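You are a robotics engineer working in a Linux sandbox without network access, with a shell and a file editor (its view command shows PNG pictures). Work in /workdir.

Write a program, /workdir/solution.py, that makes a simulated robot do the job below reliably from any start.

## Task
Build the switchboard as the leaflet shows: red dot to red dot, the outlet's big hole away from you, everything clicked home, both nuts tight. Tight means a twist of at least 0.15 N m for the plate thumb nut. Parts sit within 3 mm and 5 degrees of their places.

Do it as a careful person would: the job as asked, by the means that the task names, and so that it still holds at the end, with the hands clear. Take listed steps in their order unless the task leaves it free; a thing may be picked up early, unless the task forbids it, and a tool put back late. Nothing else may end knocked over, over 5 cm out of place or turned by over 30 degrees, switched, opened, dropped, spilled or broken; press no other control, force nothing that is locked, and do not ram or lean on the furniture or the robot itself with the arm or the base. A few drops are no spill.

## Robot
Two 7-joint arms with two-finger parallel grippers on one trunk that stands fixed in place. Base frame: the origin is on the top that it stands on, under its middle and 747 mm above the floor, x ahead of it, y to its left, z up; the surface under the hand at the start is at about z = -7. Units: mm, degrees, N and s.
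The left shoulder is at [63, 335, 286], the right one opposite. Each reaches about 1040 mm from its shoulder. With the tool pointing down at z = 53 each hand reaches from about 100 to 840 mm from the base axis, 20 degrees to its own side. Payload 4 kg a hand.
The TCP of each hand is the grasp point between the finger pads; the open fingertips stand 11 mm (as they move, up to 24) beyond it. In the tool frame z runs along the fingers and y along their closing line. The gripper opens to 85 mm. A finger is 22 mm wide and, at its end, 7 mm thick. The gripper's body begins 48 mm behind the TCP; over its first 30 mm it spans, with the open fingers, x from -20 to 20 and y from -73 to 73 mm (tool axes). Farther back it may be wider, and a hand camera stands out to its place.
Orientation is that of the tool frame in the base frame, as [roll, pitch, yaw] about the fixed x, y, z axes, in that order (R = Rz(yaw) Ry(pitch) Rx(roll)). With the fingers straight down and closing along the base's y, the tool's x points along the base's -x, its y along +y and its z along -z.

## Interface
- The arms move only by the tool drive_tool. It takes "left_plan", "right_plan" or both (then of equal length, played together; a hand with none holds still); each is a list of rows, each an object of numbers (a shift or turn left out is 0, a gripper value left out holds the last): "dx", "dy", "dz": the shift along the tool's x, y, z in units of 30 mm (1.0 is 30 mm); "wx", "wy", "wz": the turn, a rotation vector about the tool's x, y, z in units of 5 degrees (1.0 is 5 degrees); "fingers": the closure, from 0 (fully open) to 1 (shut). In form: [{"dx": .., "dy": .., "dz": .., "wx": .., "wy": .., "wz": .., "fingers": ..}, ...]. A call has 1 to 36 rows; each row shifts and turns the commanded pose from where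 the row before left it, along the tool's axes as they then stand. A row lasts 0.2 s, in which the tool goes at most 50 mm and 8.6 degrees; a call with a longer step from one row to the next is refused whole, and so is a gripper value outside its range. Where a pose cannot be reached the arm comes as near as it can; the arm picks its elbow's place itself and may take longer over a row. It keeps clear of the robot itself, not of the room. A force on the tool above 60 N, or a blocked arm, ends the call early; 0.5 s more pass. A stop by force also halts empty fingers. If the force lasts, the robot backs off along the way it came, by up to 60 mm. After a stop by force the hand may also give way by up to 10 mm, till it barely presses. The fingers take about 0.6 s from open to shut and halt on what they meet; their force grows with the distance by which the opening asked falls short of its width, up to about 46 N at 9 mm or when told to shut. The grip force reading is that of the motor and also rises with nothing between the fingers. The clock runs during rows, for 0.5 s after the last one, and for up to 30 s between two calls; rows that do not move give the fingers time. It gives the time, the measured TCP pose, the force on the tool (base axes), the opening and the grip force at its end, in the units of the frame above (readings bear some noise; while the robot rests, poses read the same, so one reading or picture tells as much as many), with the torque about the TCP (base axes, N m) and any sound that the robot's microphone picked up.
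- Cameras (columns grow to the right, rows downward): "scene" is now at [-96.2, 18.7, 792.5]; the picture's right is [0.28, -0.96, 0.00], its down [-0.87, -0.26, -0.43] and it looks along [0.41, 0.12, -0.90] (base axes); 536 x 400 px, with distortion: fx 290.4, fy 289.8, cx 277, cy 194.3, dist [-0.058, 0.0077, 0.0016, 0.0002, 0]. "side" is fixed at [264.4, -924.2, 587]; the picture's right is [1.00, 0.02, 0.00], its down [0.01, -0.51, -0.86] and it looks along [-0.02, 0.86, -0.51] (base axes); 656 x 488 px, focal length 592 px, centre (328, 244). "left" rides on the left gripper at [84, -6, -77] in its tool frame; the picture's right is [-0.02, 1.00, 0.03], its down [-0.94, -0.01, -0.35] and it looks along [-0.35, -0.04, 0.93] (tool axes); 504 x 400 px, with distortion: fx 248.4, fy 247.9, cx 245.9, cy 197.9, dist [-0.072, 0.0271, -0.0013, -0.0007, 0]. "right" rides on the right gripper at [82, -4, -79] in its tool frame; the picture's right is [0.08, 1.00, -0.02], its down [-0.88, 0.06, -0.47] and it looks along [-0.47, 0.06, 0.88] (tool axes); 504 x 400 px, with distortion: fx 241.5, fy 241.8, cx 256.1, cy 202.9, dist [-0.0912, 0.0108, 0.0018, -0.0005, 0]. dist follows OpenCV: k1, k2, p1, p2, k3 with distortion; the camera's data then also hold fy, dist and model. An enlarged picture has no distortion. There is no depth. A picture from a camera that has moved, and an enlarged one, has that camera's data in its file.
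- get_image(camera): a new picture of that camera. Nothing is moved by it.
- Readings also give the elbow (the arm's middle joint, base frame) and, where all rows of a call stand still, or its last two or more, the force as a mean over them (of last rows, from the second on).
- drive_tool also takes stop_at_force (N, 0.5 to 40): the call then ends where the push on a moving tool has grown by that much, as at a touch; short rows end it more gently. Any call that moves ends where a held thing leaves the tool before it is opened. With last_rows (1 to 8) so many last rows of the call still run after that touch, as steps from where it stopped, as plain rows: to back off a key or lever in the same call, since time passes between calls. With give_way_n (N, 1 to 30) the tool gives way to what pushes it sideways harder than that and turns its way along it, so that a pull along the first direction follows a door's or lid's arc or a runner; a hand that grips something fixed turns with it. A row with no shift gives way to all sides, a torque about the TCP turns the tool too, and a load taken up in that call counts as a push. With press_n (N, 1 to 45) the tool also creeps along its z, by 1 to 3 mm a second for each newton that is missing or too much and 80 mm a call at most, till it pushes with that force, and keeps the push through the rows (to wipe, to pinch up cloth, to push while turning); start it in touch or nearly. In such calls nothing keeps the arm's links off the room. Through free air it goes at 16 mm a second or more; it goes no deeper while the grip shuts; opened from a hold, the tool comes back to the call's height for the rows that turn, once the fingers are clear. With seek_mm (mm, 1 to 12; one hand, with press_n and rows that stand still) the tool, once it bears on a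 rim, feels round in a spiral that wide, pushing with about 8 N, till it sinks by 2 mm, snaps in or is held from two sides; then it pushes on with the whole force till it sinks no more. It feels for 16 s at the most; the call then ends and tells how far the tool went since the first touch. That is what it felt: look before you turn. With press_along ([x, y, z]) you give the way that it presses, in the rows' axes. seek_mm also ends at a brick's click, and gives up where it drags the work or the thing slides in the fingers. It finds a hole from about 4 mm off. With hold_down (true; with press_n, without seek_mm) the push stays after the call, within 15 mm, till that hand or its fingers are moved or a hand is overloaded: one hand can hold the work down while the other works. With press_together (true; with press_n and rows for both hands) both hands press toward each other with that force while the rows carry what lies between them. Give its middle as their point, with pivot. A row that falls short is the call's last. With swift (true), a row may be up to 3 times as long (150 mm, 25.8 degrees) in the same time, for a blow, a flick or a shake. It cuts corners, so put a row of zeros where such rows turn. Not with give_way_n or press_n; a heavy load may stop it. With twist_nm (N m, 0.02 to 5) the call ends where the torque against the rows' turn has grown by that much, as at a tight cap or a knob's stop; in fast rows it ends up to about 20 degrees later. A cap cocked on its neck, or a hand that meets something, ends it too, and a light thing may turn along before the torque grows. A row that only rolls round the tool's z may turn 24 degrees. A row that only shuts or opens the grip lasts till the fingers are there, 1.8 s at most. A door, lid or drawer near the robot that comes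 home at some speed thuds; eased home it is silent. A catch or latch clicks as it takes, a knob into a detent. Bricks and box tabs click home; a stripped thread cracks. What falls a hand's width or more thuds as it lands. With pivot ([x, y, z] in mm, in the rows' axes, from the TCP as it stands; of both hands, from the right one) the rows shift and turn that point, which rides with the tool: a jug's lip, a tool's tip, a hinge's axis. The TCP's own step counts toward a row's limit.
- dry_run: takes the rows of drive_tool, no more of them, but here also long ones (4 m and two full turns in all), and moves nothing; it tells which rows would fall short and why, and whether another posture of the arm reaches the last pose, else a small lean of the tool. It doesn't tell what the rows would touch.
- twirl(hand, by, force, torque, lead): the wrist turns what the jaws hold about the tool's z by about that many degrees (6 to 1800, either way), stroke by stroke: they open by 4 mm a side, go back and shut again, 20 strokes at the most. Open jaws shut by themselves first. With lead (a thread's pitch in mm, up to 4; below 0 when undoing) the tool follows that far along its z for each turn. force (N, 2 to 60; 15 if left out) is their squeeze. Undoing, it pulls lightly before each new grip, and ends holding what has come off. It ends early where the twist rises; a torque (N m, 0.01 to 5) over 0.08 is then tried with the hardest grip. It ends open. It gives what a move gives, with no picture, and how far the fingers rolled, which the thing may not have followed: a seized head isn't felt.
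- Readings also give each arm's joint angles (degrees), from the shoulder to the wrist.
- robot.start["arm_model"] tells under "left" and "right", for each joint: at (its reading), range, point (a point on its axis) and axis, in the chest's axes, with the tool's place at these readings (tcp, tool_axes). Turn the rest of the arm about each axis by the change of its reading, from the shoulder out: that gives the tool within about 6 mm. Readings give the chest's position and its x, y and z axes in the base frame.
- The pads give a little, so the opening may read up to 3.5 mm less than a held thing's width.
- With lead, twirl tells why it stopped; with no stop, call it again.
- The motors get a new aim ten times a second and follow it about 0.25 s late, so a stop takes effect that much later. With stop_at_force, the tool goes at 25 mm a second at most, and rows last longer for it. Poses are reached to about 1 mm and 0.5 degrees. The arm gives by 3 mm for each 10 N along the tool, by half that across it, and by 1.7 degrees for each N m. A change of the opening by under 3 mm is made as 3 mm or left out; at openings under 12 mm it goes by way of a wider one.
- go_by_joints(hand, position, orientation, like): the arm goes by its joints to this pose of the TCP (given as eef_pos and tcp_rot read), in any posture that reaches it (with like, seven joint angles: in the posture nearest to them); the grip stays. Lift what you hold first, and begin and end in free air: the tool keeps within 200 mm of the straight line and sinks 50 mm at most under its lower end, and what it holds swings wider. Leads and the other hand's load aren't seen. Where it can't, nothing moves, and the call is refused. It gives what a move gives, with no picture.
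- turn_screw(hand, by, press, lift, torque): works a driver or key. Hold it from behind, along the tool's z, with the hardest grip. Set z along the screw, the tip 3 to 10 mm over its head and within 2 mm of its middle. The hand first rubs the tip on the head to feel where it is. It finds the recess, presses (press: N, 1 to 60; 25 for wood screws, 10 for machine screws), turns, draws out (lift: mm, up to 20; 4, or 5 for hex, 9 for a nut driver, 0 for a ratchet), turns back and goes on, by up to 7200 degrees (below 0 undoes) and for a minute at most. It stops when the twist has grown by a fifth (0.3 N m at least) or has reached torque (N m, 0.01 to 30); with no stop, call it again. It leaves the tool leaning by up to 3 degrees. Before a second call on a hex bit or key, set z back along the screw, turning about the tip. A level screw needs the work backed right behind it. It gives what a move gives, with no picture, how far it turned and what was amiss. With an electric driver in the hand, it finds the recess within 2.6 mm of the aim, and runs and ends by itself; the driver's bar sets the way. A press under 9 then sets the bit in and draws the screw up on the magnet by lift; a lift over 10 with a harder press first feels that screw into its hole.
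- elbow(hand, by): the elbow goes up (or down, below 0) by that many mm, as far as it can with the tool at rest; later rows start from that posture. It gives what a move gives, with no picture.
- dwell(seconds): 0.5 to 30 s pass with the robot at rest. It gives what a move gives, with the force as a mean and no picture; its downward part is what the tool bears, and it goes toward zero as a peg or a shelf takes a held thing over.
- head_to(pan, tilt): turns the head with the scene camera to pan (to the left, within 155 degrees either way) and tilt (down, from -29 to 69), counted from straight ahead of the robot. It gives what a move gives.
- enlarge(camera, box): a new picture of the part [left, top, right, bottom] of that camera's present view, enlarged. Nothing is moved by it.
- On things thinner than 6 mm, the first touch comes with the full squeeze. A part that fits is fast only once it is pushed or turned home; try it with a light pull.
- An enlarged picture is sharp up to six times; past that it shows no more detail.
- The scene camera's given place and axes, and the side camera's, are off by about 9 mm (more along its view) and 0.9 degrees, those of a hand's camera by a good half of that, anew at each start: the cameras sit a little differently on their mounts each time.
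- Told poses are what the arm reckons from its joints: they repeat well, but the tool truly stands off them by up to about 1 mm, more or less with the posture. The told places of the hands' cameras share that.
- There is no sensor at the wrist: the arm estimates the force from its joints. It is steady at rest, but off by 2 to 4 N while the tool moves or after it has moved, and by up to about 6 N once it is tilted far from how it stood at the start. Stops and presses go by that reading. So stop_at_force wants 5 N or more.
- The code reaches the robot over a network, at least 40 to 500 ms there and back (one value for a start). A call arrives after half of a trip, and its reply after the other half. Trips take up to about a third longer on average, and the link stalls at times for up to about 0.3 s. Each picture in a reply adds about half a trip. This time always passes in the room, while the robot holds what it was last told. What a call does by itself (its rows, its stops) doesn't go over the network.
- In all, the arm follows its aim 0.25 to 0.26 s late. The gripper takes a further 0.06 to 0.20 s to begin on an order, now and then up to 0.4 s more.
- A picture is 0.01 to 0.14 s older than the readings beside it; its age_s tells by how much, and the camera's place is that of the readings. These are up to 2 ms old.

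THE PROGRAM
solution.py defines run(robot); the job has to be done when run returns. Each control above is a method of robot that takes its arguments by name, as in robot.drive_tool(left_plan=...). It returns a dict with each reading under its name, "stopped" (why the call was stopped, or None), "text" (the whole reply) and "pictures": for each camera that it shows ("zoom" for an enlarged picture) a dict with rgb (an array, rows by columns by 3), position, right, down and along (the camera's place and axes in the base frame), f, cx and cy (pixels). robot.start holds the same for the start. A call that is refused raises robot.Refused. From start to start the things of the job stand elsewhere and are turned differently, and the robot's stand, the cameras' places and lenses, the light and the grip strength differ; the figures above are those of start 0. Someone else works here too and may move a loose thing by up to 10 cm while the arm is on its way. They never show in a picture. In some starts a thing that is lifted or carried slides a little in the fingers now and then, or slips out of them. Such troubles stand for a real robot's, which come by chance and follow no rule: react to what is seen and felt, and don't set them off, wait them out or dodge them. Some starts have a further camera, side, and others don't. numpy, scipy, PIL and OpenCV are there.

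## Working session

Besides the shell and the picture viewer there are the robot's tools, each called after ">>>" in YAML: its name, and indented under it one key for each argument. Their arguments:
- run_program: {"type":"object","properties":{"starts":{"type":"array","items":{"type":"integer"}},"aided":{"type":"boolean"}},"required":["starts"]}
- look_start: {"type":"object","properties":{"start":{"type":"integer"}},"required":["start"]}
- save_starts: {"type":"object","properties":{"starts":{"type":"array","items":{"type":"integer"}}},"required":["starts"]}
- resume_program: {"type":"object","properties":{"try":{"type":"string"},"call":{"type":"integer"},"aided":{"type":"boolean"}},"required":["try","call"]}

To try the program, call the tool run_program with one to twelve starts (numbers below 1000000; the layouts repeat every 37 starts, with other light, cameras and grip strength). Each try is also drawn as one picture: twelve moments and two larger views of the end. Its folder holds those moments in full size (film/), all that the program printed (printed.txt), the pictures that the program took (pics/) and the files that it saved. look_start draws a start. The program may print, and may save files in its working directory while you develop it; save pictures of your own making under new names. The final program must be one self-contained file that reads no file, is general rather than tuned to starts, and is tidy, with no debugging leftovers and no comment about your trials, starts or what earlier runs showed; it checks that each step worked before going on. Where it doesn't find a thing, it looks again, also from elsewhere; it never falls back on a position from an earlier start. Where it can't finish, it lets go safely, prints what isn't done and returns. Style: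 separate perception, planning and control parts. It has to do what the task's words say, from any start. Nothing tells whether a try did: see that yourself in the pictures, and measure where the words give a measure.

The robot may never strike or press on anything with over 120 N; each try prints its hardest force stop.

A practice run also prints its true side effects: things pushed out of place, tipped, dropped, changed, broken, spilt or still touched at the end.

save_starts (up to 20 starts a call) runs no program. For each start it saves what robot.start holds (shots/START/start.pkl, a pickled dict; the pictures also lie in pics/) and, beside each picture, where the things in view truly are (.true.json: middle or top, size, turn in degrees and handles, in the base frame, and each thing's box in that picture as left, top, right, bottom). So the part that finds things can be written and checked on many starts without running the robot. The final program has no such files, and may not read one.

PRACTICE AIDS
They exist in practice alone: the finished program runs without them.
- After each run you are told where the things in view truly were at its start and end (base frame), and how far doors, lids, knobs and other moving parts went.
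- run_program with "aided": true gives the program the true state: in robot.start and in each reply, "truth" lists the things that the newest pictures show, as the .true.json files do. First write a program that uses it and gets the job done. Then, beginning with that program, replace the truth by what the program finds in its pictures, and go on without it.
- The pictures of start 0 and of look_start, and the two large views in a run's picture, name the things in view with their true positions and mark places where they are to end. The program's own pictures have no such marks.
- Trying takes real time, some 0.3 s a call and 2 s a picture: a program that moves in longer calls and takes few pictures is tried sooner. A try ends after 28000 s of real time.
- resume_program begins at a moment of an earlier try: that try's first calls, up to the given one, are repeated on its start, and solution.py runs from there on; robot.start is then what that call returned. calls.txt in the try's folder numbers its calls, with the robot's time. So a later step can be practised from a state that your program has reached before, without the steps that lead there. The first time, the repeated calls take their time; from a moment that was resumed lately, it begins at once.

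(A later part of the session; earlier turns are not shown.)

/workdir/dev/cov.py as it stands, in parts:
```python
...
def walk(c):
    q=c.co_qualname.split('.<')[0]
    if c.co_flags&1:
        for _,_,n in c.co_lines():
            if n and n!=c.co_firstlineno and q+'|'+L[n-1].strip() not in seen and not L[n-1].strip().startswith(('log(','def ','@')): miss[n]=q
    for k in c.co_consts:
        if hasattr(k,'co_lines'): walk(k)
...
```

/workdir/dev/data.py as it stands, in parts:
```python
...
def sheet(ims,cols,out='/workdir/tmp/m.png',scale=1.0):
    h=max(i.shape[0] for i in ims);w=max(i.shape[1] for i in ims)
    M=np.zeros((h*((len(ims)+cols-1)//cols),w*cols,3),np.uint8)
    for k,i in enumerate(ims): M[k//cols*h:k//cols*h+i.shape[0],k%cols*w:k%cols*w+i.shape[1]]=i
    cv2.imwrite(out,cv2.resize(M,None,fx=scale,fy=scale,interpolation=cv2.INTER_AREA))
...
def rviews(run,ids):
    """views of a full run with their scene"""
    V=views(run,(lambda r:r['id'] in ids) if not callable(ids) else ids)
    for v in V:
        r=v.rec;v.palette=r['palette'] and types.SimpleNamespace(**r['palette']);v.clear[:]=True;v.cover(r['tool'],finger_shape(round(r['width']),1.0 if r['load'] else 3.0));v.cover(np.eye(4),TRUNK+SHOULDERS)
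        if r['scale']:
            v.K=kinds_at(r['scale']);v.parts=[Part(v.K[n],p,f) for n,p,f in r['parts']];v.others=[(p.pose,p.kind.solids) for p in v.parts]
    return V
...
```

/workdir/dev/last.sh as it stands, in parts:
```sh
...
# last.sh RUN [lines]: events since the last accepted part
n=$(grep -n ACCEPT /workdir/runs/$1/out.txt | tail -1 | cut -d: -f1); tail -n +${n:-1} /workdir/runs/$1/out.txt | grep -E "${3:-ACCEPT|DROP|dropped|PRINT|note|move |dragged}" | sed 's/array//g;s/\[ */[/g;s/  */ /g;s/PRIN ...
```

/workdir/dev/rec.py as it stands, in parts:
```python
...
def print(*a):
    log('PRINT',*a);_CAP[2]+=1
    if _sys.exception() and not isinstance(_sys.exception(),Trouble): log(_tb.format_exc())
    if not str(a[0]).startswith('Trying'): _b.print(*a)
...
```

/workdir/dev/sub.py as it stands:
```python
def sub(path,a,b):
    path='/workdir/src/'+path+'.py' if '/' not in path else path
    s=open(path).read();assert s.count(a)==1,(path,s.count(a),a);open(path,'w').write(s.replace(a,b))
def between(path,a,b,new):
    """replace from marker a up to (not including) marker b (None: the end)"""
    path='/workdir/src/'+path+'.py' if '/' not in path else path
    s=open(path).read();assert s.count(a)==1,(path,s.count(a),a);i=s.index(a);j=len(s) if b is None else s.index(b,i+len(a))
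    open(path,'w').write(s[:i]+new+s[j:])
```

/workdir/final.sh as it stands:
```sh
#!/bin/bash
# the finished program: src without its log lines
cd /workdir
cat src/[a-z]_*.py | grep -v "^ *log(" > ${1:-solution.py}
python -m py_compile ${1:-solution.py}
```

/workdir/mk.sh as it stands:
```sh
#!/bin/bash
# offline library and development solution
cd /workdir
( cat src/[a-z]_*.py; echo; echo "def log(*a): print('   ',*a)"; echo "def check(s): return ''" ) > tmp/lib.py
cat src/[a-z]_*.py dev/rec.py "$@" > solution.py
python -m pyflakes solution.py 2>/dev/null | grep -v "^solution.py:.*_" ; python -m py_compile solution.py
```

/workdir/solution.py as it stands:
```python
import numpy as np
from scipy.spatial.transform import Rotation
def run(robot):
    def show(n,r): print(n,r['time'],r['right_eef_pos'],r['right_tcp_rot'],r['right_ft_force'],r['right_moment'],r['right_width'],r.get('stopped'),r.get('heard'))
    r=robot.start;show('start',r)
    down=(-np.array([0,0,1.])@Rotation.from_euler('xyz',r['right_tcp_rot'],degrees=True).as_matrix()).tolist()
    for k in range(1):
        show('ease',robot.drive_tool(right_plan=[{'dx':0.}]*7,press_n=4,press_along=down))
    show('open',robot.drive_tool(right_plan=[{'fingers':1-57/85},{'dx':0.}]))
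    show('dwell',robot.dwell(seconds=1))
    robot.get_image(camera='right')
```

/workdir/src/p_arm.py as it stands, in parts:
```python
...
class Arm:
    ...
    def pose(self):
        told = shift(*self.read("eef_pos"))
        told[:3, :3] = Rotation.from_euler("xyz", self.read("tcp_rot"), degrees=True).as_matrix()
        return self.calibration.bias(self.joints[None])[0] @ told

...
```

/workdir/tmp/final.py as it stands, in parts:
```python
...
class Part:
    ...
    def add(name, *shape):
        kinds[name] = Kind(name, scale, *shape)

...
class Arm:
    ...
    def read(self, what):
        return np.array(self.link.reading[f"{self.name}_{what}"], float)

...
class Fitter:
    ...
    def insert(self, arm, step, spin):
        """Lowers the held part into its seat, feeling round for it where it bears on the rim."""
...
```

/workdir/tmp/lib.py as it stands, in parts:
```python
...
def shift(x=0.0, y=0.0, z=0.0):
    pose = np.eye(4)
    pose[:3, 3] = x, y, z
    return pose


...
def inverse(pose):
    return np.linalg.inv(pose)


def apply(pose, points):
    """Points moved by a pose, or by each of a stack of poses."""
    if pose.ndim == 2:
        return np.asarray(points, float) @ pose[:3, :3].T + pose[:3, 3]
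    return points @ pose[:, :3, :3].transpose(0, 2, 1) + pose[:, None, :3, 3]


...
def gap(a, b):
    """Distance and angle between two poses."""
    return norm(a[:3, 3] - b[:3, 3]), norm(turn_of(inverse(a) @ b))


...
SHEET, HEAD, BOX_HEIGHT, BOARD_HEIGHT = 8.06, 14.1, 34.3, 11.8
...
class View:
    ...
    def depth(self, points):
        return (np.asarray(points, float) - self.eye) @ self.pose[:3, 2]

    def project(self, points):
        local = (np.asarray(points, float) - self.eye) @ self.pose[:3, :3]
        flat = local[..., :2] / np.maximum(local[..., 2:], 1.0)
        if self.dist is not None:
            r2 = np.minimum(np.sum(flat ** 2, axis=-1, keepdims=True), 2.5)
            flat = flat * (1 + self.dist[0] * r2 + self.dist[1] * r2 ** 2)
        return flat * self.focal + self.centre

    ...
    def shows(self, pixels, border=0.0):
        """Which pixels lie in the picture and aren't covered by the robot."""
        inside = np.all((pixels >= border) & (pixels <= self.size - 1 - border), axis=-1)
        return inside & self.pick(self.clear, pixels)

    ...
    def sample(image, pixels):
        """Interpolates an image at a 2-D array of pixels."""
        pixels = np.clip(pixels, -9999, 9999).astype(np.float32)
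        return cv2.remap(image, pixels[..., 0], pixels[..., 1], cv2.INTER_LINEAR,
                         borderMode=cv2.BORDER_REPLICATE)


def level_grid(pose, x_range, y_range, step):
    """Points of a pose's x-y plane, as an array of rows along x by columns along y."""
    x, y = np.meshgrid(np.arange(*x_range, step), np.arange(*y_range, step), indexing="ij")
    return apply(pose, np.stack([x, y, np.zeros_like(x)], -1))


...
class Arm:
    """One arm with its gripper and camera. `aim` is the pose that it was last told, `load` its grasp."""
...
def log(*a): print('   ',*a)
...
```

```bash
cd /workdir && export OMP_NUM_THREADS=1 && python - <<'E'
import sys; sys.path.insert(0,'dev')
from sub import sub
sub('e_fit','''        self.outlines = outlines
''','')
sub('e_fit','np.tile([*normal, solid.fillet, index, a, b], (count, 1)), share]))','np.tile([*normal, solid.fillet, index], (count, 1))]))')
sub('e_fit','np.zeros((0, 10))','np.zeros((0, 7))')
sub('e_fit','''    """Points along the edges that a shape shows in a view, and where the picture has them."""
''','''    """Points along the edges that a shape shows in a view, and where the picture has them.

    Each of `rows` holds a point of the shape, the edge's normal in the picture, its fillet and its solid's number.
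    """
''')
E
grep -n "rows\[:, *[7-9]\|\.outlines" src/*.py; ./mk.sh; ./final.sh tmp/final.py; awk 'length>120' tmp/final.py; python - <<'E'
import re,ast,collections
s=open('/workdir/tmp/final.py').read();t=ast.parse(s)
c=collections.Counter(re.findall(r'[A-Za-z_]\w*',s))
names=set()
for n in ast.walk(t):
    if isinstance(n,(ast.FunctionDef,ast.ClassDef)): names.add(n.name)
    if isinstance(n,ast.Name) and isinstance(n.ctx,ast.Store): names.add(n.id)
    if isinstance(n,ast.arg): names.add(n.arg)
print('once',[n for n in names if c[n]==1])
st={n.attr for n in ast.walk(t) if isinstance(n,ast.Attribute) and isinstance(n.ctx,ast.Store)};ld={n.attr for n in ast.walk(t) if isinstance(n,ast.Attribute) and isinstance(n.ctx,ast.Load)}
print('attr',st-ld)
for f in ast.walk(t):
    if isinstance(f,ast.FunctionDef):
        S={n.id for n in ast.walk(f) if isinstance(n,ast.Name) and isinstance(n.ctx,ast.Store)}|{a.arg for a in f.args.args};L={n.id for n in ast.walk(f) if isinstance(n,ast.Name) and isinstance(n.ctx,ast.Load)}
        if S-L-{'_','self','cls'}: print(f.name,S-L-{'_'})
E
grep -n -i "truth\|aided\|open(\|log(\|check(\|debug\|trial" tmp/final.py; wc tmp/final.py
```

```text
once ['run']
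attr set()
466:    return cv2.transform(np.log(rgb.astype(np.float32) + 4), np.array([[1 / 3] * 3, [-1, 0, 1], [-0.5, 1, -0.5]]))
  2655  15204 131691 tmp/final.py
```

View /workdir/runs/044_start88/film.png

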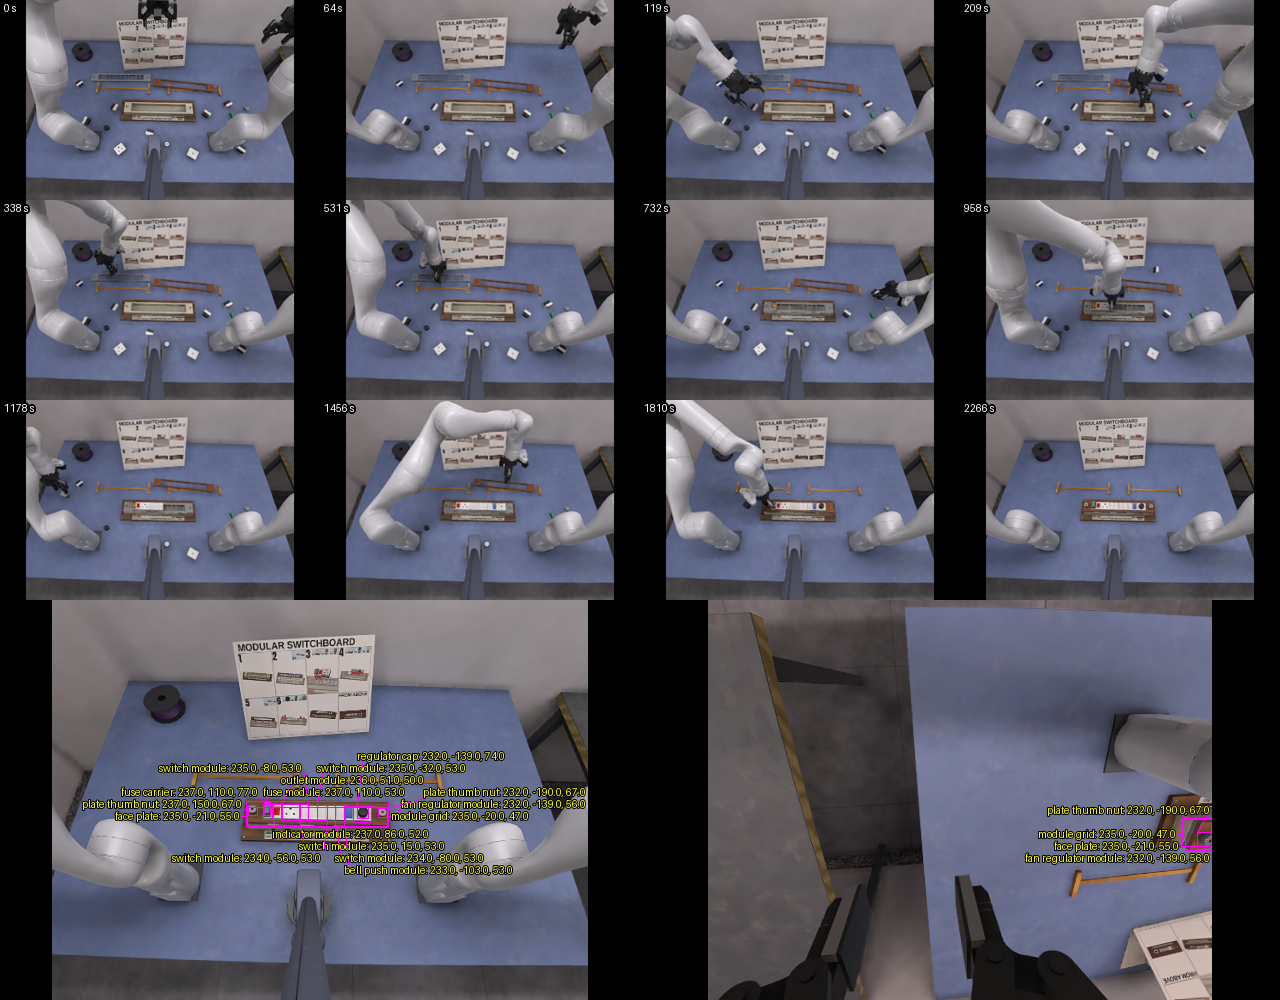

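```bash
cd /workdir/dev && export OMP_NUM_THREADS=1 && cat > t72.py <<'E'
from data import *
import glob
ims=[]
for d in sorted(glob.glob('/workdir/runs/044*')+glob.glob('/workdir/runs/034*')):
    V=rviews(d.split('/')[-1],lambda r:any(t in r['tag'] for t in('calibrate','find_box','measure')))
    box=V[-1].parts[0];s=box.kind.scale
    G=level_grid(box.pose@shift(z=-BOX_HEIGHT*s),(-210*s,210*s),(-62*s,-32*s),0.35*s)
    best=np.full(G.shape[:2],1e9);out=np.zeros((*G.shape[:2],3),np.uint8)
    for v in V:
        p=v.project(G);c=np.where(v.shows(p,2),v.depth(G)/v.focal[0]+(apply(inverse(box.pose),v.eye)[1]>-20),1e9)
        m=c<best;out[m]=v.sample(v.rgb,p)[m];best=np.minimum(best,c)
    ims.append(out.transpose(1,0,2)[::-1,:,::-1][:85,:1200])
sheet(ims,1,scale=0.75)
E
python t72.py
```

```text
(no output)
```

View /workdir/tmp/m.png

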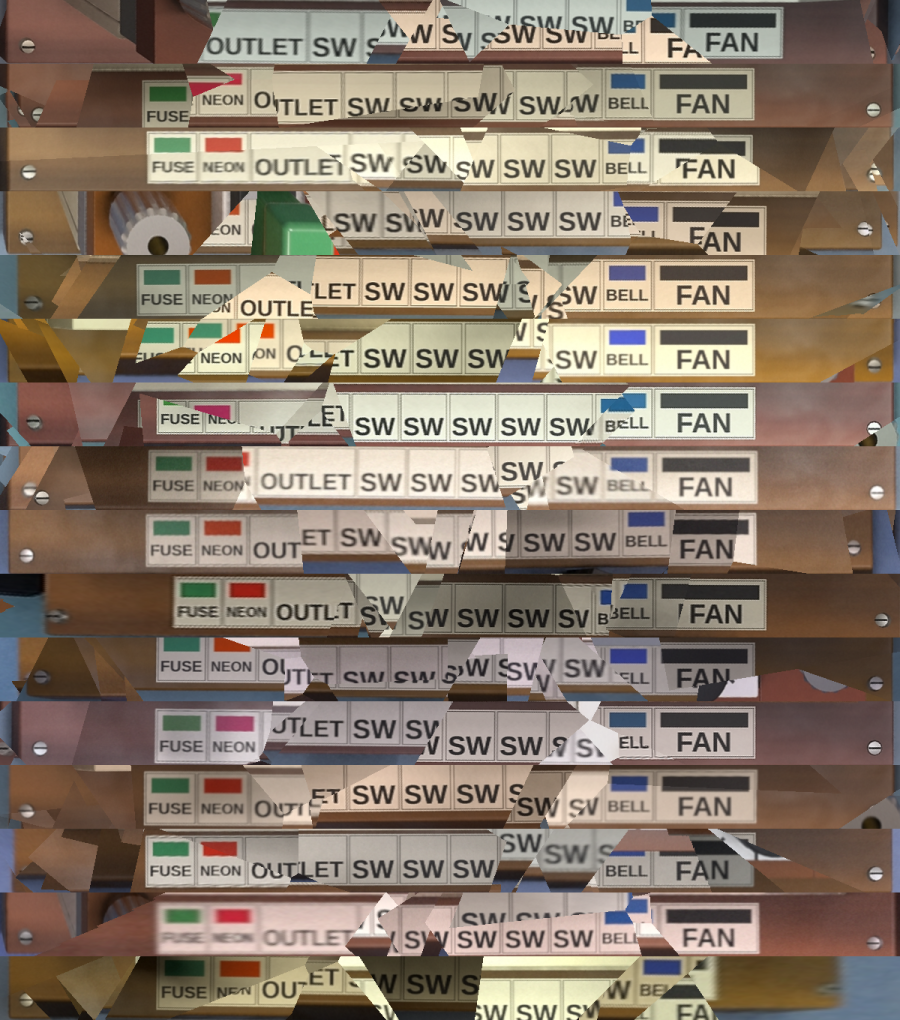

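```bash
cd /workdir && export OMP_NUM_THREADS=1 && cat tmp/x_drop3.py && ./mk.sh tmp/x_drop3.py
```

```text
_CAP[0]=9000;_CAP[1]=12
_RNG=[None];_drv=Arm.drive
def _drive(self,rows,**o):
    if _RNG[0] is None: _RNG[0]=np.random.default_rng(int(abs(self.lens.told[0,3])*1000))
    if self.load and not o and len(rows)>1 and 'fingers' not in rows[0] and _RNG[0].uniform()<(0.3 if self.load.kind.long or not self.load.kind.in_row else 0.1)*(1 if len(rows)>9 else 0.4):
        k=_RNG[0].integers(len(rows)//2,len(rows));log('DROP',self.load.kind.name,k,len(rows))
        self.link.call('drive_tool',**{self.name+'_plan':rows[:k]+[dict(rows[k],fingers=max(0,1-(self.width+10)/85))]+rows[k+1:k+3]})
        log('dropped at',self.pose[:3,3])
        _drv(self,[{'fingers':1.}]);self.aim=self.pose;raise Trouble('regripped after forced drop')
    return _drv(self,rows,**o)
Arm.drive=_drive
```

>>> run_program:
  starts: [76,81,91,92,93,111]
  aided: true

```text
start 76: the program ran to its end; ended at 2880 s after 1450 calls; force stops 0; side effects: none; picture: runs/048_start76/film.png
truly, at the start (base frame, mm): module grid middle [416.0, -18.0, 3.0], turned -108.0 degrees; face plate middle [443.0, 481.0, 6.0], turned 102.0 degrees; fuse module middle [254.0, -238.0, 3.0], turned -31.0 degrees; indicator module middle [401.0, 795.0, 3.0], turned 76.0 degrees; outlet module middle [135.0, 509.0, 7.0], turned -88.0 degrees; switch module middle [298.0, -114.0, 3.0], turned 161.0 degrees; switch module middle [332.0, 544.0, 3.0], turned -25.0 degrees; switch module middle [180.0, 378.0, 3.0], turned -159.0 degrees; switch module middle [119.0, 639.0, 3.0], turned 153.0 degrees; switch module middle [288.0, 631.0, 3.0], turned 157.0 degrees; bell push module middle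 [307.0, -33.0, 3.0], turned 52.0 degrees; fan regulator module middle [124.0, 24.0, 13.0], turned -141.0 degrees; fuse carrier middle [140.0, -239.0, -1.0], turned -108.0 degrees; regulator cap middle [170.0, 149.0, 0.0], turned 102.0 degrees; plate thumb nut middle [202.0, -56.0, 0.0], turned -73.0 degrees; plate thumb nut middle [133.0, 284.0, 0.0], turned -40.0 degrees
truly, at the end (base frame, mm): module grid middle [296.0, 264.0, 43.0], turned -96.0 degrees; face plate middle [296.0, 265.0, 51.0], turned -96.0 degrees; fuse module middle [311.0, 397.0, 49.0], turned 83.0 degrees; indicator module middle [308.0, 373.0, 49.0], turned -96.0 degrees; outlet module middle [304.0, 337.0, 46.0], turned -96.0 degrees; switch module middle [295.0, 252.0, 49.0], turned -96.0 degrees; switch module middle [301.0, 300.0, 49.0], turned -96.0 degrees; switch module middle [290.0, 204.0, 49.0], turned -96.0 degrees; switch module middle [293.0, 228.0, 49.0], turned -96.0 degrees; switch module middle [298.0, 276.0, 49.0], turned -96.0 degrees; bell push module middle [288.0, 180.0, 49.0], turned -96.0 degrees; fan regulator module middle [283.0, 144.0, 52.0], turned -96.0 degrees; fuse carrier middle [311.0, 397.0, 73.0], turned 84.0 degrees; regulator cap middle [283.0, 144.0, 70.0], turned 111.0 degrees; plate thumb nut middle [277.0, 93.0, 64.0], turned 121.0 degrees; plate thumb nut middle [315.0, 437.0, 64.0], turned 157.0 degrees
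The switchboard is built.

start 81: the program ran to its end; ended at 3121 s after 1473 calls; force stops 0; side effects: none; picture: runs/048_start81/film.png
truly, at the start (base frame, mm): module grid middle [407.0, -290.0, 8.0], turned 100.0 degrees; face plate middle [397.0, 139.0, 8.0], turned 84.0 degrees; fuse module middle [25.0, -415.0, 6.0], turned 74.0 degrees; indicator module middle [294.0, 424.0, 6.0], turned -71.0 degrees; outlet module middle [115.0, -203.0, 10.0], turned 75.0 degrees; switch module middle [485.0, -298.0, 6.0], turned -87.0 degrees; switch module middle [268.0, 232.0, 6.0], turned 112.0 degrees; switch module middle [281.0, -456.0, 6.0], turned 32.0 degrees; switch module middle [252.0, 337.0, 6.0], turned -96.0 degrees; switch module middle [161.0, 320.0, 6.0], turned -174.0 degrees; bell push module middle [333.0, -556.0, 6.0], turned -168.0 degrees; fan regulator module middle [18.0, 149.0, 15.0], turned 132.0 degrees; fuse carrier middle [154.0, -110.0, 2.0], turned 67.0 degrees; regulator cap middle [186.0, 208.0, 2.0], turned 38.0 degrees; plate thumb nut middle [131.0, 28.0, 2.0], turned -68.0 degrees; plate thumb nut middle [181.0, -312.0, 2.0], turned 110.0 degrees
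truly, at the end (base frame, mm): module grid middle [274.0, -75.0, 47.0], turned -87.0 degrees; face plate middle [274.0, -75.0, 55.0], turned 93.0 degrees; fuse module middle [267.0, 61.0, 52.0], turned 93.0 degrees; indicator module middle [268.0, 37.0, 52.0], turned -87.0 degrees; outlet module middle [270.0, 0.0, 50.0], turned -87.0 degrees; switch module middle [274.0, -62.0, 52.0], turned -87.0 degrees; switch module middle [272.0, -38.0, 52.0], turned -87.0 degrees; switch module middle [275.0, -87.0, 52.0], turned -87.0 degrees; switch module middle [278.0, -136.0, 53.0], turned -87.0 degrees; switch module middle [277.0, -112.0, 52.0], turned -87.0 degrees; bell push module middle [280.0, -161.0, 52.0], turned -87.0 degrees; fan regulator module middle [282.0, -198.0, 55.0], turned 93.0 degrees; fuse carrier middle [267.0, 61.0, 77.0], turned 94.0 degrees; regulator cap middle [282.0, -198.0, 74.0], turned 101.0 degrees; plate thumb nut middle [264.0, 103.0, 68.0], turned 24.0 degrees; plate thumb nut middle [286.0, -251.0, 68.0], turned -100.0 degrees
The switchboard is built.

start 91: the program ran to its end; ended at 2868 s after 1308 calls; force stops 0; side effects: none; picture: runs/048_start91/film.png
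truly, at the start (base frame, mm): module grid middle [463.0, 343.0, 5.0], turned -96.0 degrees; face plate middle [441.0, -78.0, 5.0], turned -93.0 degrees; fuse module middle [232.0, -274.0, 2.0], turned -131.0 degrees; indicator module middle [229.0, 611.0, 2.0], turned 4.0 degrees; outlet module middle [203.0, -16.0, 5.0], turned 99.0 degrees; switch module middle [250.0, -203.0, 2.0], turned -81.0 degrees; switch module middle [211.0, 447.0, 2.0], turned 58.0 degrees; switch module middle [138.0, -106.0, 2.0], turned 66.0 degrees; switch module middle [306.0, 614.0, 2.0], turned -121.0 degrees; switch module middle [215.0, 347.0, 2.0], turned -36.0 degrees; bell push module middle [349.0, 504.0, 2.0], turned 158.0 degrees; fan regulator module middle [286.0, 419.0, 10.0], turned -85.0 degrees; fuse carrier middle [182.0, -345.0, -2.0], turned -44.0 degrees; regulator cap middle [507.0, -36.0, -1.0], turned 79.0 degrees; plate thumb nut middle [505.0, -101.0, -1.0], turned -76.0 degrees; plate thumb nut middle [204.0, 224.0, -1.0], turned 180.0 degrees
truly, at the end (base frame, mm): module grid middle [313.0, 144.0, 38.0], turned -93.0 degrees; face plate middle [313.0, 144.0, 45.0], turned -93.0 degrees; fuse module middle [320.0, 264.0, 43.0], turned -93.0 degrees; indicator module middle [319.0, 242.0, 42.0], turned -93.0 degrees; outlet module middle [317.0, 209.0, 41.0], turned -93.0 degrees; switch module middle [313.0, 133.0, 43.0], turned -93.0 degrees; switch module middle [310.0, 89.0, 43.0], turned -93.0 degrees; switch module middle [314.0, 155.0, 43.0], turned -93.0 degrees; switch module middle [312.0, 111.0, 43.0], turned -93.0 degrees; switch module middle [315.0, 176.0, 43.0], turned -93.0 degrees; bell push module middle [309.0, 67.0, 43.0],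 turned -93.0 degrees; fan regulator module middle [307.0, 35.0, 46.0], turned 87.0 degrees; fuse carrier middle [320.0, 264.0, 65.0], turned -93.0 degrees; regulator cap middle [307.0, 35.0, 62.0], turned 52.0 degrees; plate thumb nut middle [304.0, -11.0, 56.0], turned -67.0 degrees; plate thumb nut middle [321.0, 301.0, 56.0], turned -89.0 degrees
The switchboard is built.

start 92: the program ran to its end; ended at 2250 s after 1126 calls; force stops 0; side effects: none; picture: runs/048_start92/film.png
truly, at the start (base frame, mm): module grid middle [437.0, -32.0, 13.0], turned -86.0 degrees; face plate middle [447.0, -466.0, 13.0], turned -83.0 degrees; fuse module middle [68.0, -99.0, 10.0], turned 6.0 degrees; indicator module middle [335.0, 214.0, 10.0], turned 33.0 degrees; outlet module middle [165.0, 59.0, 14.0], turned 70.0 degrees; switch module middle [264.0, -9.0, 10.0], turned -54.0 degrees; switch module middle [119.0, -661.0, 10.0], turned 174.0 degrees; switch module middle [399.0, -775.0, 10.0], turned -99.0 degrees; switch module middle [136.0, -184.0, 10.0], turned -66.0 degrees; switch module middle [163.0, -57.0, 10.0], turned -64.0 degrees; bell push module middle [534.0, -370.0, 10.0], turned -45.0 degrees; fan regulator module middle [247.0, -525.0, 19.0], turned -35.0 degrees; fuse carrier middle [367.0, -578.0, 6.0], turned 76.0 degrees; regulator cap middle [251.0, -744.0, 7.0], turned 11.0 degrees; plate thumb nut middle [164.0, -333.0, 7.0], turned -19.0 degrees; plate thumb nut middle [346.0, -699.0, 7.0], turned -156.0 degrees
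truly, at the end (base frame, mm): module grid middle [296.0, -276.0, 47.0], turned -85.0 degrees; face plate middle [297.0, -276.0, 54.0], turned -85.0 degrees; fuse module middle [285.0, -155.0, 52.0], turned -84.0 degrees; indicator module middle [287.0, -177.0, 51.0], turned -84.0 degrees; outlet module middle [290.0, -210.0, 50.0], turned -85.0 degrees; switch module middle [298.0, -287.0, 52.0], turned -85.0 degrees; switch module middle [299.0, -310.0, 52.0], turned -85.0 degrees; switch module middle [302.0, -332.0, 52.0], turned -85.0 degrees; switch module middle [293.0, -243.0, 52.0], turned -85.0 degrees; switch module middle [295.0, -265.0, 52.0], turned -84.0 degrees; bell push module middle [304.0, -354.0, 52.0], turned -85.0 degrees; fan regulator module middle [307.0, -387.0, 55.0], turned -85.0 degrees; fuse carrier middle [285.0, -155.0, 74.0], turned 96.0 degrees; regulator cap middle [307.0, -387.0, 71.0], turned 76.0 degrees; plate thumb nut middle [282.0, -118.0, 65.0], turned -42.0 degrees; plate thumb nut middle [311.0, -434.0, 65.0], turned -49.0 degrees
The switchboard is built.

start 93: the program ran to its end; ended at 3090 s after 1373 calls; force stops 0; side effects: none; picture: runs/048_start93/film.png
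truly, at the start (base frame, mm): module grid middle [431.0, -42.0, 6.0], turned 107.0 degrees; face plate middle [423.0, 362.0, 10.0], turned -91.0 degrees; fuse module middle [150.0, 220.0, 8.0], turned -4.0 degrees; indicator module middle [69.0, -88.0, 8.0], turned -60.0 degrees; outlet module middle [113.0, 552.0, 12.0], turned 170.0 degrees; switch module middle [210.0, 552.0, 8.0], turned -177.0 degrees; switch module middle [363.0, -263.0, 8.0], turned 154.0 degrees; switch module middle [438.0, 625.0, 8.0], turned -85.0 degrees; switch module middle [138.0, 425.0, 8.0], turned 127.0 degrees; switch module middle [156.0, 130.0, 8.0], turned -169.0 degrees; bell push module middle [346.0, 625.0, 8.0], turned 13.0 degrees; fan regulator module middle [271.0, -185.0, 17.0], turned -119.0 degrees; fuse carrier middle [174.0, -163.0, 4.0], turned 75.0 degrees; regulator cap middle [69.0, 146.0, 5.0], turned -5.0 degrees; plate thumb nut middle [96.0, 5.0, 5.0], turned 2.0 degrees; plate thumb nut middle [481.0, 222.0, 5.0], turned 76.0 degrees
truly, at the end (base frame, mm): module grid middle [276.0, 165.0, 49.0], turned -93.0 degrees; face plate middle [276.0, 165.0, 57.0], turned 87.0 degrees; fuse module middle [284.0, 300.0, 54.0], turned -93.0 degrees; indicator module middle [282.0, 276.0, 53.0], turned -93.0 degrees; outlet module middle [280.0, 239.0, 52.0], turned -93.0 degrees; switch module middle [277.0, 177.0, 54.0], turned -94.0 degrees; switch module middle [273.0, 104.0, 54.0], turned -93.0 degrees; switch module middle [276.0, 153.0, 55.0], turned -93.0 degrees; switch module middle [274.0, 128.0, 54.0], turned -93.0 degrees; switch module middle [278.0, 202.0, 54.0], turned -93.0 degrees; bell push module middle [271.0, 79.0, 54.0], turned -93.0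 degrees; fan regulator module middle [269.0, 42.0, 57.0], turned -93.0 degrees; fuse carrier middle [284.0, 300.0, 79.0], turned 87.0 degrees; regulator cap middle [269.0, 42.0, 76.0], turned -49.0 degrees; plate thumb nut middle [265.0, -11.0, 69.0], turned 55.0 degrees; plate thumb nut middle [285.0, 340.0, 69.0], turned 85.0 degrees
The switchboard is built.

start 111: the program ran to its end; ended at 4904 s after 2082 calls; force stops 0; side effects: none; picture: runs/048_start111/film.png
truly, at the start (base frame, mm): module grid middle [398.0, 291.0, 7.0], turned -84.0 degrees; face plate middle [507.0, -232.0, 3.0], turned -86.0 degrees; fuse module middle [347.0, -274.0, 5.0], turned -163.0 degrees; indicator module middle [8.0, 158.0, 5.0], turned 34.0 degrees; outlet module middle [194.0, 594.0, 8.0], turned 123.0 degrees; switch module middle [258.0, 395.0, 5.0], turned 170.0 degrees; switch module middle [295.0, 465.0, 5.0], turned 169.0 degrees; switch module middle [164.0, 242.0, 5.0], turned -48.0 degrees; switch module middle [121.0, 524.0, 5.0], turned 70.0 degrees; switch module middle [418.0, -401.0, 5.0], turned 13.0 degrees; bell push module middle [345.0, -388.0, 5.0], turned 84.0 degrees; fan regulator module middle [280.0, -197.0, 14.0], turned 50.0 degrees; fuse carrier middle [194.0, -285.0, 0.0], turned 66.0 degrees; regulator cap middle [269.0, -283.0, 1.0], turned 23.0 degrees; plate thumb nut middle [211.0, 310.0, 1.0], turned 32.0 degrees; plate thumb nut middle [125.0, -137.0, 1.0], turned -67.0 degrees
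truly, at the end (base frame, mm): module grid middle [283.0, 62.0, 44.0], turned -83.0 degrees; face plate middle [283.0, 62.0, 52.0], turned -83.0 degrees; fuse module middle [268.0, 192.0, 49.0], turned 97.0 degrees; indicator module middle [271.0, 168.0, 48.0], turned 97.0 degrees; outlet module middle [275.0, 133.0, 47.0], turned -83.0 degrees; switch module middle [279.0, 98.0, 49.0], turned -84.0 degrees; switch module middle [284.0, 51.0, 49.0], turned -83.0 degrees; switch module middle [282.0, 74.0, 49.0], turned -83.0 degrees; switch module middle [290.0, 3.0, 49.0], turned -83.0 degrees; switch module middle [287.0, 27.0, 49.0], turned -83.0 degrees; bell push module middle [293.0, -20.0, 49.0], turned -83.0 degrees; fan regulator module middle [296.0, -55.0, 52.0], turned 97.0 degrees; fuse carrier middle [268.0, 192.0, 73.0], turned -84.0 degrees; regulator cap middle [296.0, -55.0, 70.0], turned -74.0 degrees; plate thumb nut middle [264.0, 230.0, 64.0], turned 1.0 degrees; plate thumb nut middle [302.0, -107.0, 64.0], turned -153.0 degrees
The switchboard is built.
```

```bash
cd /workdir && grep -c "DROP" runs/048*/out.txt | tr '\n' ' '; grep -l Traceback runs/048*/out.txt; grep -h "PRINT Trying" runs/048*/out.txt | sed 's/.*again: //' | sort | uniq -c; grep -E "DROP|PRINT|ACCEPT" runs/048_start111/out.txt | tail -22 | cut -c1-80 | sed 's/PRINT Trying again://' | tr '\n' ';'; echo; grep -h "twirl" runs/044_start8[34]/out.txt | cut -c1-110 | head -8; cp -r src tmp/src_048; ./final.sh; cmp solution.py tmp/final.py && echo same
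```

```text
runs/048_start111/out.txt:22 runs/048_start76/out.txt:10 runs/048_start81/out.txt:17 runs/048_start91/out.txt:8 runs/048_start92/out.txt:8 runs/048_start93/out.txt:11       1 no hand can take the carrier as it lies.
      7 regripped after forced drop.
      1 something is in the way of the nut.
      1 the bell push slipped in the right hand.
      3 the cap slipped in the left hand.
     11 the carrier slipped in the left hand.
      3 the carrier slipped in the right hand.
      2 the fuse slipped in the right hand.
      4 the grid slipped in the left hand.
      1 the grid slipped in the right hand.
      1 the indicator isn't where it was.
      2 the indicator slipped in the left hand.
      2 the indicator slipped in the right hand.
      8 the nut slipped in the left hand.
      4 the nut slipped in the right hand.
      1 the outlet slipped in the left hand.
      1 the plate isn't where it was.
      5 the plate slipped in the left hand.
      8 the plate slipped in the right hand.
      1 the regulator isn't where it was.
      1 the regulator slipped in the left hand.
      4 the regulator slipped in the right hand.
      1 the right hand ended 378 mm and 43 degrees short.
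      1 the right hand finds no way with the switch.
      2 the switch has shifted.
      1 the switch isn't where it was.
     12 the switch slipped in the left hand.
      2 the switch slipped in the right hand.
[3787 c1707]  the carrier slipped in the left hand.;[3889 c1756] DROP carrier 17 20;[3897 c1758]  the carrier slipped in the left hand.;[3955 c1790] DROP carrier 15 22;[3961 c1792]  the carrier slipped in the left hand.;[4057 c1838] DROP carrier 1 3;[4060 c1840]  the carrier slipped in the left hand.;[4089 c1855] DROP carrier 1 3;[4093 c1857]  the carrier slipped in the left hand.;[4138 c1879] DROP carrier 1 2;[4141 c1881]  regripped after forced drop.;[4145 c1884] DROP carrier 13 17;[4180 c1903] DROP carrier 27 32;[4189 c1905]  the carrier slipped in the left hand.;[4257 c1939] DROP carrier 1 2;[4261 c1941]  the carrier slipped in the left hand.;[4306 c1966] ACCEPT carrier;[4352 c1983] DROP nut 1 3;[4355 c1985]  the nut slipped in the right hand.;[4648 c2040] ACCEPT nut;[4886 c2077] ACCEPT nut;[4904 c2082] PRINT The switchboard is built.;
[2043 c939] twirl True 900.0 None [-0.3  0.8 -2.2] [  0.6   0.7 179.8] 29.3
[2114 c941] twirl True 900.0 None [-0.5  0.8 -2.8] [   0.5   -0.6 -179.9] 29.3
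[2130 c943] twirl True 45.0 the twist at the wrist rose to the torque asked for [-0.6  0.7 -0.3] [   0.2    0.
[2156 c947] twirl True 2.0 the twist at the wrist rose to the torque asked for [-0.  -0.3  0.5] [  0.    0.  1
[2285 c982] twirl True 900.0 None [-0.4  0.2 -3.1] [  0.3  -1.  179.8] 31.7
[2357 c984] twirl True 900.0 None [-0.4 -0.3 -1.1] [ -0.4  -0.7 179.5] 31.2
[2380 c986] twirl True 21.0 the twist at the wrist rose to the torque asked for [ 0.5 -0.3  0.2] [ -0.2  -0.1 
[1954 c887] twirl True 900.0 None [-0.2  0.3 -1.9] [  1.    0.4 179.9] 30.8
same
```

```bash
cd /workdir && f=$(grep -l "378 mm" runs/048*/out.txt); echo $f; n=$(grep -n "378 mm" $f | cut -d: -f1); sed -n $((n-9)),$((n+5))p $f | cut -c1-420; grep -h "degrees short" runs/0[2-4]*/out.txt | cut -c1-100
```

```text
runs/048_start91/out.txt
[1621 c850]  NOFOLLOW right 68 [207.5 606.1  13.6] row 6, 7, 8, 9, 10, 11, 12, 13, 14, 15, 16, 17 (row 6: joint 6 at its end (1 is at the shoulder); short by 75.0 mm and 9.0 degrees; another posture of the arm reaches the last pose)
[1621 c850] move switch right 23.6 [372.  410.    6.1] lean 66 w 37 57 togo 0.0
[1621 c851]  NOFOLLOW right 71 [207.6 605.6  12.6] row 21, 22, 23, 24, 25, 26, 27, 28, 29 (row 21: the arm would meet the other arm; short by 104.0 mm and 17.0 degrees; another posture of the arm reaches the last pose)
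[1621 c852]  NOFOLLOW right 71 [207.6 605.6  12.6] row 21, 22, 23, 24, 25, 26, 27, 28, 29 (row 21: the arm would meet the other arm; short by 102.0 mm and 17.0 degrees; another posture of the arm reaches the last pose)
[1621 c853]  NOFOLLOW right 67 [207.6 605.6  12.6] row 7, 8, 9, 10, 11, 12, 13, 14, 15, 16 (row 7: joint 6 at its end (1 is at the shoulder); short by 108.0 mm and 13.0 degrees; another posture of the arm reaches the last pose)
[1621 c854]  NOFOLLOW right 68 [207.6 605.6  12.6] row 6, 7, 8, 9, 10, 11, 12, 13, 14, 15, 16 (row 6: joint 6 at its end (1 is at the shoulder); short by 60.0 mm and 7.0 degrees; another posture of the arm reaches the last pose)
[1621 c854] move switch right 25.2 [156.  122.    6.1] lean 57 w 37 57 togo 0.0
[1640 c857]   .. right hand out of reach, approached as far as the arm can: row 17 (row 17: the arm would meet the other arm; short by 27.0 mm and 3.0 degrees)
[1640 c857]  mv right travel 63 [164.6 326.6 319.3] err [ -42.8 -280.3  249.5] 43.02 [ 49  50 -69  55  41  74  28]
[1640 c857] PRINT Trying again: the right hand ended 378 mm and 43 degrees short.
[1641 c858]  mv right rise 1 [164.4 326.6 320.4] err [-0.2  0.   1.1] 0.22 [ 49  50 -69  56  41  74  28]
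[1641 c858] ADVANCE switch [204.  626.    1.9] rss 270 cpu 115
[1641 c858] move switch right 17.7 [372.  410.    6.1] lean 62 w 37 57 togo 0.0
[1646 c859]   .. right hand out of reach, approached as far as the arm can: row 1
[1650 c861]  mv right travel 15 [209.5 607.3  70.4] err [2.  1.2 1.8] 0.51 [ 62  86 -47  35   2  12  53]
[1367 c824] PRINT Trying again: the right hand ended 15 mm and 2 degrees short.
[1560 c960] PRINT Trying again: the right hand ended 26 mm and 5 degrees short.
[1569 c964] PRINT Trying again: the right hand ended 28 mm and 5 degrees short.
[895 c513] PRINT Trying again: the right hand ended 21 mm and 1 degrees short.
[1147 c663] PRINT Trying again: the left hand ended 13 mm and 1 degrees short.
[1184 c691] PRINT Trying again: the left hand ended 12 mm and 1 degrees short.
[1251 c736] PRINT Trying again: the left hand ended 12 mm and 1 degrees short.
[1292 c765] PRINT Trying again: the left hand ended 12 mm and 1 degrees short.
[1328 c794] PRINT Trying again: the left hand ended 13 mm and 1 degrees short.
[1365 c822] PRINT Trying again: the left hand ended 13 mm and 1 degrees short.
[1963 c1066] PRINT Trying again: the left hand ended 3 mm and 99 degrees short.
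[1868 c959] PRINT Trying again: the left hand ended 0 mm and 103 degrees short.
[2455 c1115] PRINT Trying again: the right hand ended 41 mm and 0 degrees short.
[2535 c1130] PRINT Trying again: the right hand ended 41 mm and 1 degrees short.
[2712 c1177] PRINT Trying again: the left hand ended 2 mm and 108 degrees short.
[2792 c1192] PRINT Trying again: the left hand ended 1 mm and 108 degrees short.
[1942 c1148] PRINT Trying again: the left hand ended 40 mm and 0 degrees short.
[1640 c857] PRINT Trying again: the right hand ended 378 mm and 43 degrees short.
```

```bash
cd /workdir && export OMP_NUM_THREADS=1 && python - <<'E'
import sys; sys.path.insert(0,'dev')
from sub import sub
sub('p_arm','''        """Goes through the poses in free air, at most step mm in a row."""
''','''        """Goes through the poses in free air, at most step mm in a row, and no farther once it is off its way."""
''')
sub('p_arm','''        for first in range(0, len(rows), self.MOST_ROWS):
''','''        for first in range(0, len(rows), self.MOST_ROWS):
            if np.any(np.greater(gap(self.pose, path[first]), (20, 6))):
                break
''')
E
cat > tmp/x_gap.py <<'E'
_drv=Arm.drive
def _drive(self,rows,**o):
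    f=_sys._getframe(1)
    if f.f_code.co_name=='move': log('GAP',int(f.f_locals['first']>0),*np.round(gap(self.pose,f.f_locals['path'][f.f_locals['first']]),1))
    return _drv(self,rows,**o)
Arm.drive=_drive
E
./mk.sh tmp/x_gap.py; for k in "3 mm and 99" "0 mm and 103" "2 mm and 108" "41 mm and 0" "40 mm and 0"; do grep -l "$k" runs/0[2-4]*/out.txt; done
```

```text
runs/022_start2/out.txt
runs/022_start8/out.txt
runs/022_start9/out.txt
runs/022_start9/out.txt
runs/038_start48/out.txt
```

>>> run_program:
  starts: [112,114]
  aided: true

```text
start 112: the program ran to its end; ended at 2097 s after 926 calls; force stops 0; side effects: none; picture: runs/049_start112/film.png
truly, at the start (base frame, mm): module grid middle [441.0, 146.0, 2.0], turned 105.0 degrees; face plate middle [477.0, -331.0, 4.0], turned -95.0 degrees; fuse module middle [212.0, 130.0, 1.0], turned -81.0 degrees; indicator module middle [338.0, -553.0, 1.0], turned -10.0 degrees; outlet module middle [245.0, 311.0, 5.0], turned 178.0 degrees; switch module middle [45.0, 97.0, 1.0], turned -63.0 degrees; switch module middle [160.0, 240.0, 1.0], turned 164.0 degrees; switch module middle [208.0, -487.0, 1.0], turned 61.0 degrees; switch module middle [188.0, -112.0, 1.0], turned -21.0 degrees; switch module middle [390.0, -509.0, 1.0], turned 87.0 degrees; bell push module middle [102.0, -485.0, 1.0], turned 148.0 degrees; fan regulator module middle [303.0, -435.0, 10.0], turned 122.0 degrees; fuse carrier middle [399.0, -335.0, -3.0], turned 117.0 degrees; regulator cap middle [351.0, 177.0, -2.0], turned -171.0 degrees; plate thumb nut middle [137.0, -48.0, -2.0], turned -32.0 degrees; plate thumb nut middle [292.0, -368.0, -2.0], turned 17.0 degrees
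truly, at the end (base frame, mm): module grid middle [318.0, -114.0, 38.0], turned -84.0 degrees; face plate middle [318.0, -113.0, 45.0], turned -84.0 degrees; fuse module middle [305.0, 8.0, 43.0], turned -84.0 degrees; indicator module middle [307.0, -14.0, 42.0], turned 96.0 degrees; outlet module middle [311.0, -47.0, 41.0], turned -84.0 degrees; switch module middle [317.0, -103.0, 43.0], turned -84.0 degrees; switch module middle [324.0, -169.0, 43.0], turned -84.0 degrees; switch module middle [320.0, -125.0, 43.0], turned -84.0 degrees; switch module middle [315.0, -80.0, 43.0], turned -84.0 degrees; switch module middle [322.0, -147.0, 43.0], turned -84.0 degrees; bell push module middle [327.0, -191.0, 43.0], turned -84.0 degrees; fan regulator module middle [330.0, -224.0, 46.0], turned -84.0 degrees; fuse carrier middle [305.0, 8.0, 65.0], turned 96.0 degrees; regulator cap middle [330.0, -224.0, 63.0], turned -129.0 degrees; plate thumb nut middle [300.0, 45.0, 57.0], turned -7.0 degrees; plate thumb nut middle [335.0, -272.0, 57.0], turned 80.0 degrees
The switchboard is built.

start 114: the program ran to its end; ended at 1968 s after 945 calls; force stops 0; side effects: none; picture: runs/049_start114/film.png
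truly, at the start (base frame, mm): module grid middle [440.0, 345.0, 9.0], turned -95.0 degrees; face plate middle [400.0, -112.0, 7.0], turned 86.0 degrees; fuse module middle [268.0, -120.0, 7.0], turned -86.0 degrees; indicator module middle [520.0, 391.0, 7.0], turned -64.0 degrees; outlet module middle [150.0, -281.0, 11.0], turned -134.0 degrees; switch module middle [170.0, 138.0, 7.0], turned -105.0 degrees; switch module middle [265.0, 491.0, 7.0], turned 138.0 degrees; switch module middle [311.0, 614.0, 7.0], turned -115.0 degrees; switch module middle [290.0, 427.0, 7.0], turned 101.0 degrees; switch module middle [159.0, 410.0, 7.0], turned 73.0 degrees; bell push module middle [386.0, -344.0, 7.0], turned 147.0 degrees; fan regulator module middle [158.0, 550.0, 17.0], turned 166.0 degrees; fuse carrier middle [106.0, 186.0, 3.0], turned 23.0 degrees; regulator cap middle [144.0, -137.0, 4.0], turned -77.0 degrees; plate thumb nut middle [95.0, 44.0, 4.0], turned -167.0 degrees; plate thumb nut middle [269.0, -258.0, 4.0], turned 138.0 degrees
truly, at the end (base frame, mm): module grid middle [291.0, 168.0, 48.0], turned -97.0 degrees; face plate middle [291.0, 169.0, 57.0], turned 83.0 degrees; fuse module middle [307.0, 304.0, 54.0], turned -97.0 degrees; indicator module middle [305.0, 279.0, 53.0], turned -97.0 degrees; outlet module middle [300.0, 242.0, 51.0], turned -97.0 degrees; switch module middle [296.0, 205.0, 54.0], turned -97.0 degrees; switch module middle [290.0, 156.0, 54.0], turned -97.0 degrees; switch module middle [284.0, 106.0, 54.0], turned -97.0 degrees; switch module middle [293.0, 181.0, 54.0], turned -97.0 degrees; switch module middle [287.0, 131.0, 54.0], turned -97.0 degrees; bell push module middle [281.0, 82.0, 54.0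], turned -97.0 degrees; fan regulator module middle [276.0, 45.0, 57.0], turned 83.0 degrees; fuse carrier middle [307.0, 304.0, 79.0], turned 83.0 degrees; regulator cap middle [276.0, 45.0, 76.0], turned -13.0 degrees; plate thumb nut middle [312.0, 345.0, 69.0], turned 70.0 degrees; plate thumb nut middle [270.0, -8.0, 69.0], turned -176.0 degrees
The switchboard is built.
```

```bash
cd /workdir && grep -h GAP runs/049*/out.txt | awk '{n[$4]++; if($5>d[$4])d[$4]=$5; if($6>a[$4])a[$4]=$6} END{for(k in n) print k,n[k],d[k],a[k]}'; grep -h "PRINT Try" runs/049*/out.txt; ./final.sh && awk 'length>120' solution.py; grep -c "log(" solution.py; cp solution.py tmp/final.py; md5sum solution.py; tail -16 solution.py
```

```text
0 627 3.9 0.6
1 32 4.3 0.7
[1055 c593] PRINT Trying again: the fingers didn't get the switch.
1
0f7485bd37eeae2e1bd364551b12bac9  solution.py


def run(robot):
    crew = Crew(robot)
    lookout = Lookout(crew)
    to_do = list(STEPS)
    try:
        crew.unfold()
        lookout.survey()
        fitter = Fitter(crew, lookout)
        while to_do and do_step(fitter, to_do[0]):
            del to_do[0]
        crew.engage(None)
    except SETBACKS as trouble:
        print(f"Stopped: {trouble}.")
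    print("Not done: " + ", ".join(step.name for step in to_do) if to_do else "The switchboard is built.")
```

```bash
cd /workdir && for f in $(grep -l "didn't get the switch" runs/044*/out.txt runs/049*/out.txt); do echo $f; n=$(grep -n "didn't get the switch" $f | cut -d: -f1); sed -n $((n-10)),$((n+45))p $f | grep -E "ADVANCE|confirm|grip|note|trim" | head -9 | cut -c1-130; done
```

```text
runs/044_start83/out.txt
[1001 c477] confirm [-0.5 -0.7 -0. ] [-0.  -0.1 -0.2] m 0.79 s 0.99 T [ 0.5  0.3 -0.8] tilt 90
[1003 c478]  mv left trim 1 [162.6 109.7  48.6] err [0.6 0.  1. ] 0.26 [ 55  39 -10 117   5  50  -9]
[1004 c479]  mv left trim 1 [162.7 109.2  47.9] err [ 0.7 -0.5  0.3] 0.30 [ 55  40 -10 117   5  50  -9]
[1006 c480]  mv left trim 1 [161.2 108.7  47.9] err [-0.8 -1.   0.3] 0.43 [ 56  40 -10 117   5  51 -10]
[1007 c481]  mv left trim 1 [162.3 110.2  47.9] err [0.3 0.5 0.3] 0.30 [ 55  40 -10 118   5  50  -9]
[1011 c483] grip -37.9 [0.4 0.5 0.6] [ 0.6 -1.4 -0.3] 33.4
[1046 c506] note switch [101.9 142.6   3.2] 90 m 0.76 s 0.96 T [ 0.9 -0.4 -0.8] tilt 90
[1046 c506] ADVANCE switch [101.9 142.6   3.2] rss 262 cpu 77
[1056 c510] confirm [-0.1  0.6 -0. ] [-0.1 -0.   0. ] m 0.77 s 1.00 T [ 0.8  0.2 -0.8] tilt 90
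runs/049_start114/out.txt
[1039 c584] ADVANCE switch [310.8 613.7   7.6] rss 259 cpu 78
[1047 c588] confirm [-0.1  0.5 -0. ] [-0.  0. -0.] m 0.76 s 0.99 T [-0.2  0.2  0.6] tilt 90
[1048 c589]  mv left trim 1 [315.4 627.1  48.8] err [-1.3  0.5 -1.4] 0.49 [-53  50   0  87  -5  70  -8]
[1049 c590]  mv left trim 1 [316.6 626.3  50.3] err [-0.1 -0.3  0.1] 0.25 [-53  50   0  87  -5  69  -8]
[1053 c592] grip -42.3 [ 0.3 -0.  -0.6] [-0.2 -0.9  1.8] 40.1
[1079 c615] note switch [351.6 676.3   7. ] 90 m 0.78 s 0.95 T [-0.4 -0.7 -0. ] tilt 90
[1079 c615] ADVANCE switch [180.  650.    7.3] rss 259 cpu 82
[1089 c619] confirm [-0.5 -0.2  0. ] [-0.  -0.   0.1] m 0.78 s 0.99 T [ 0.5 -0.2  0.3] tilt 90
[1090 c620]  mv left trim 1 [166.3 649.6  49.9] err [ 0.6 -0.2  0. ] 0.35 [-91  35   7 130 -62  36 -23]
```

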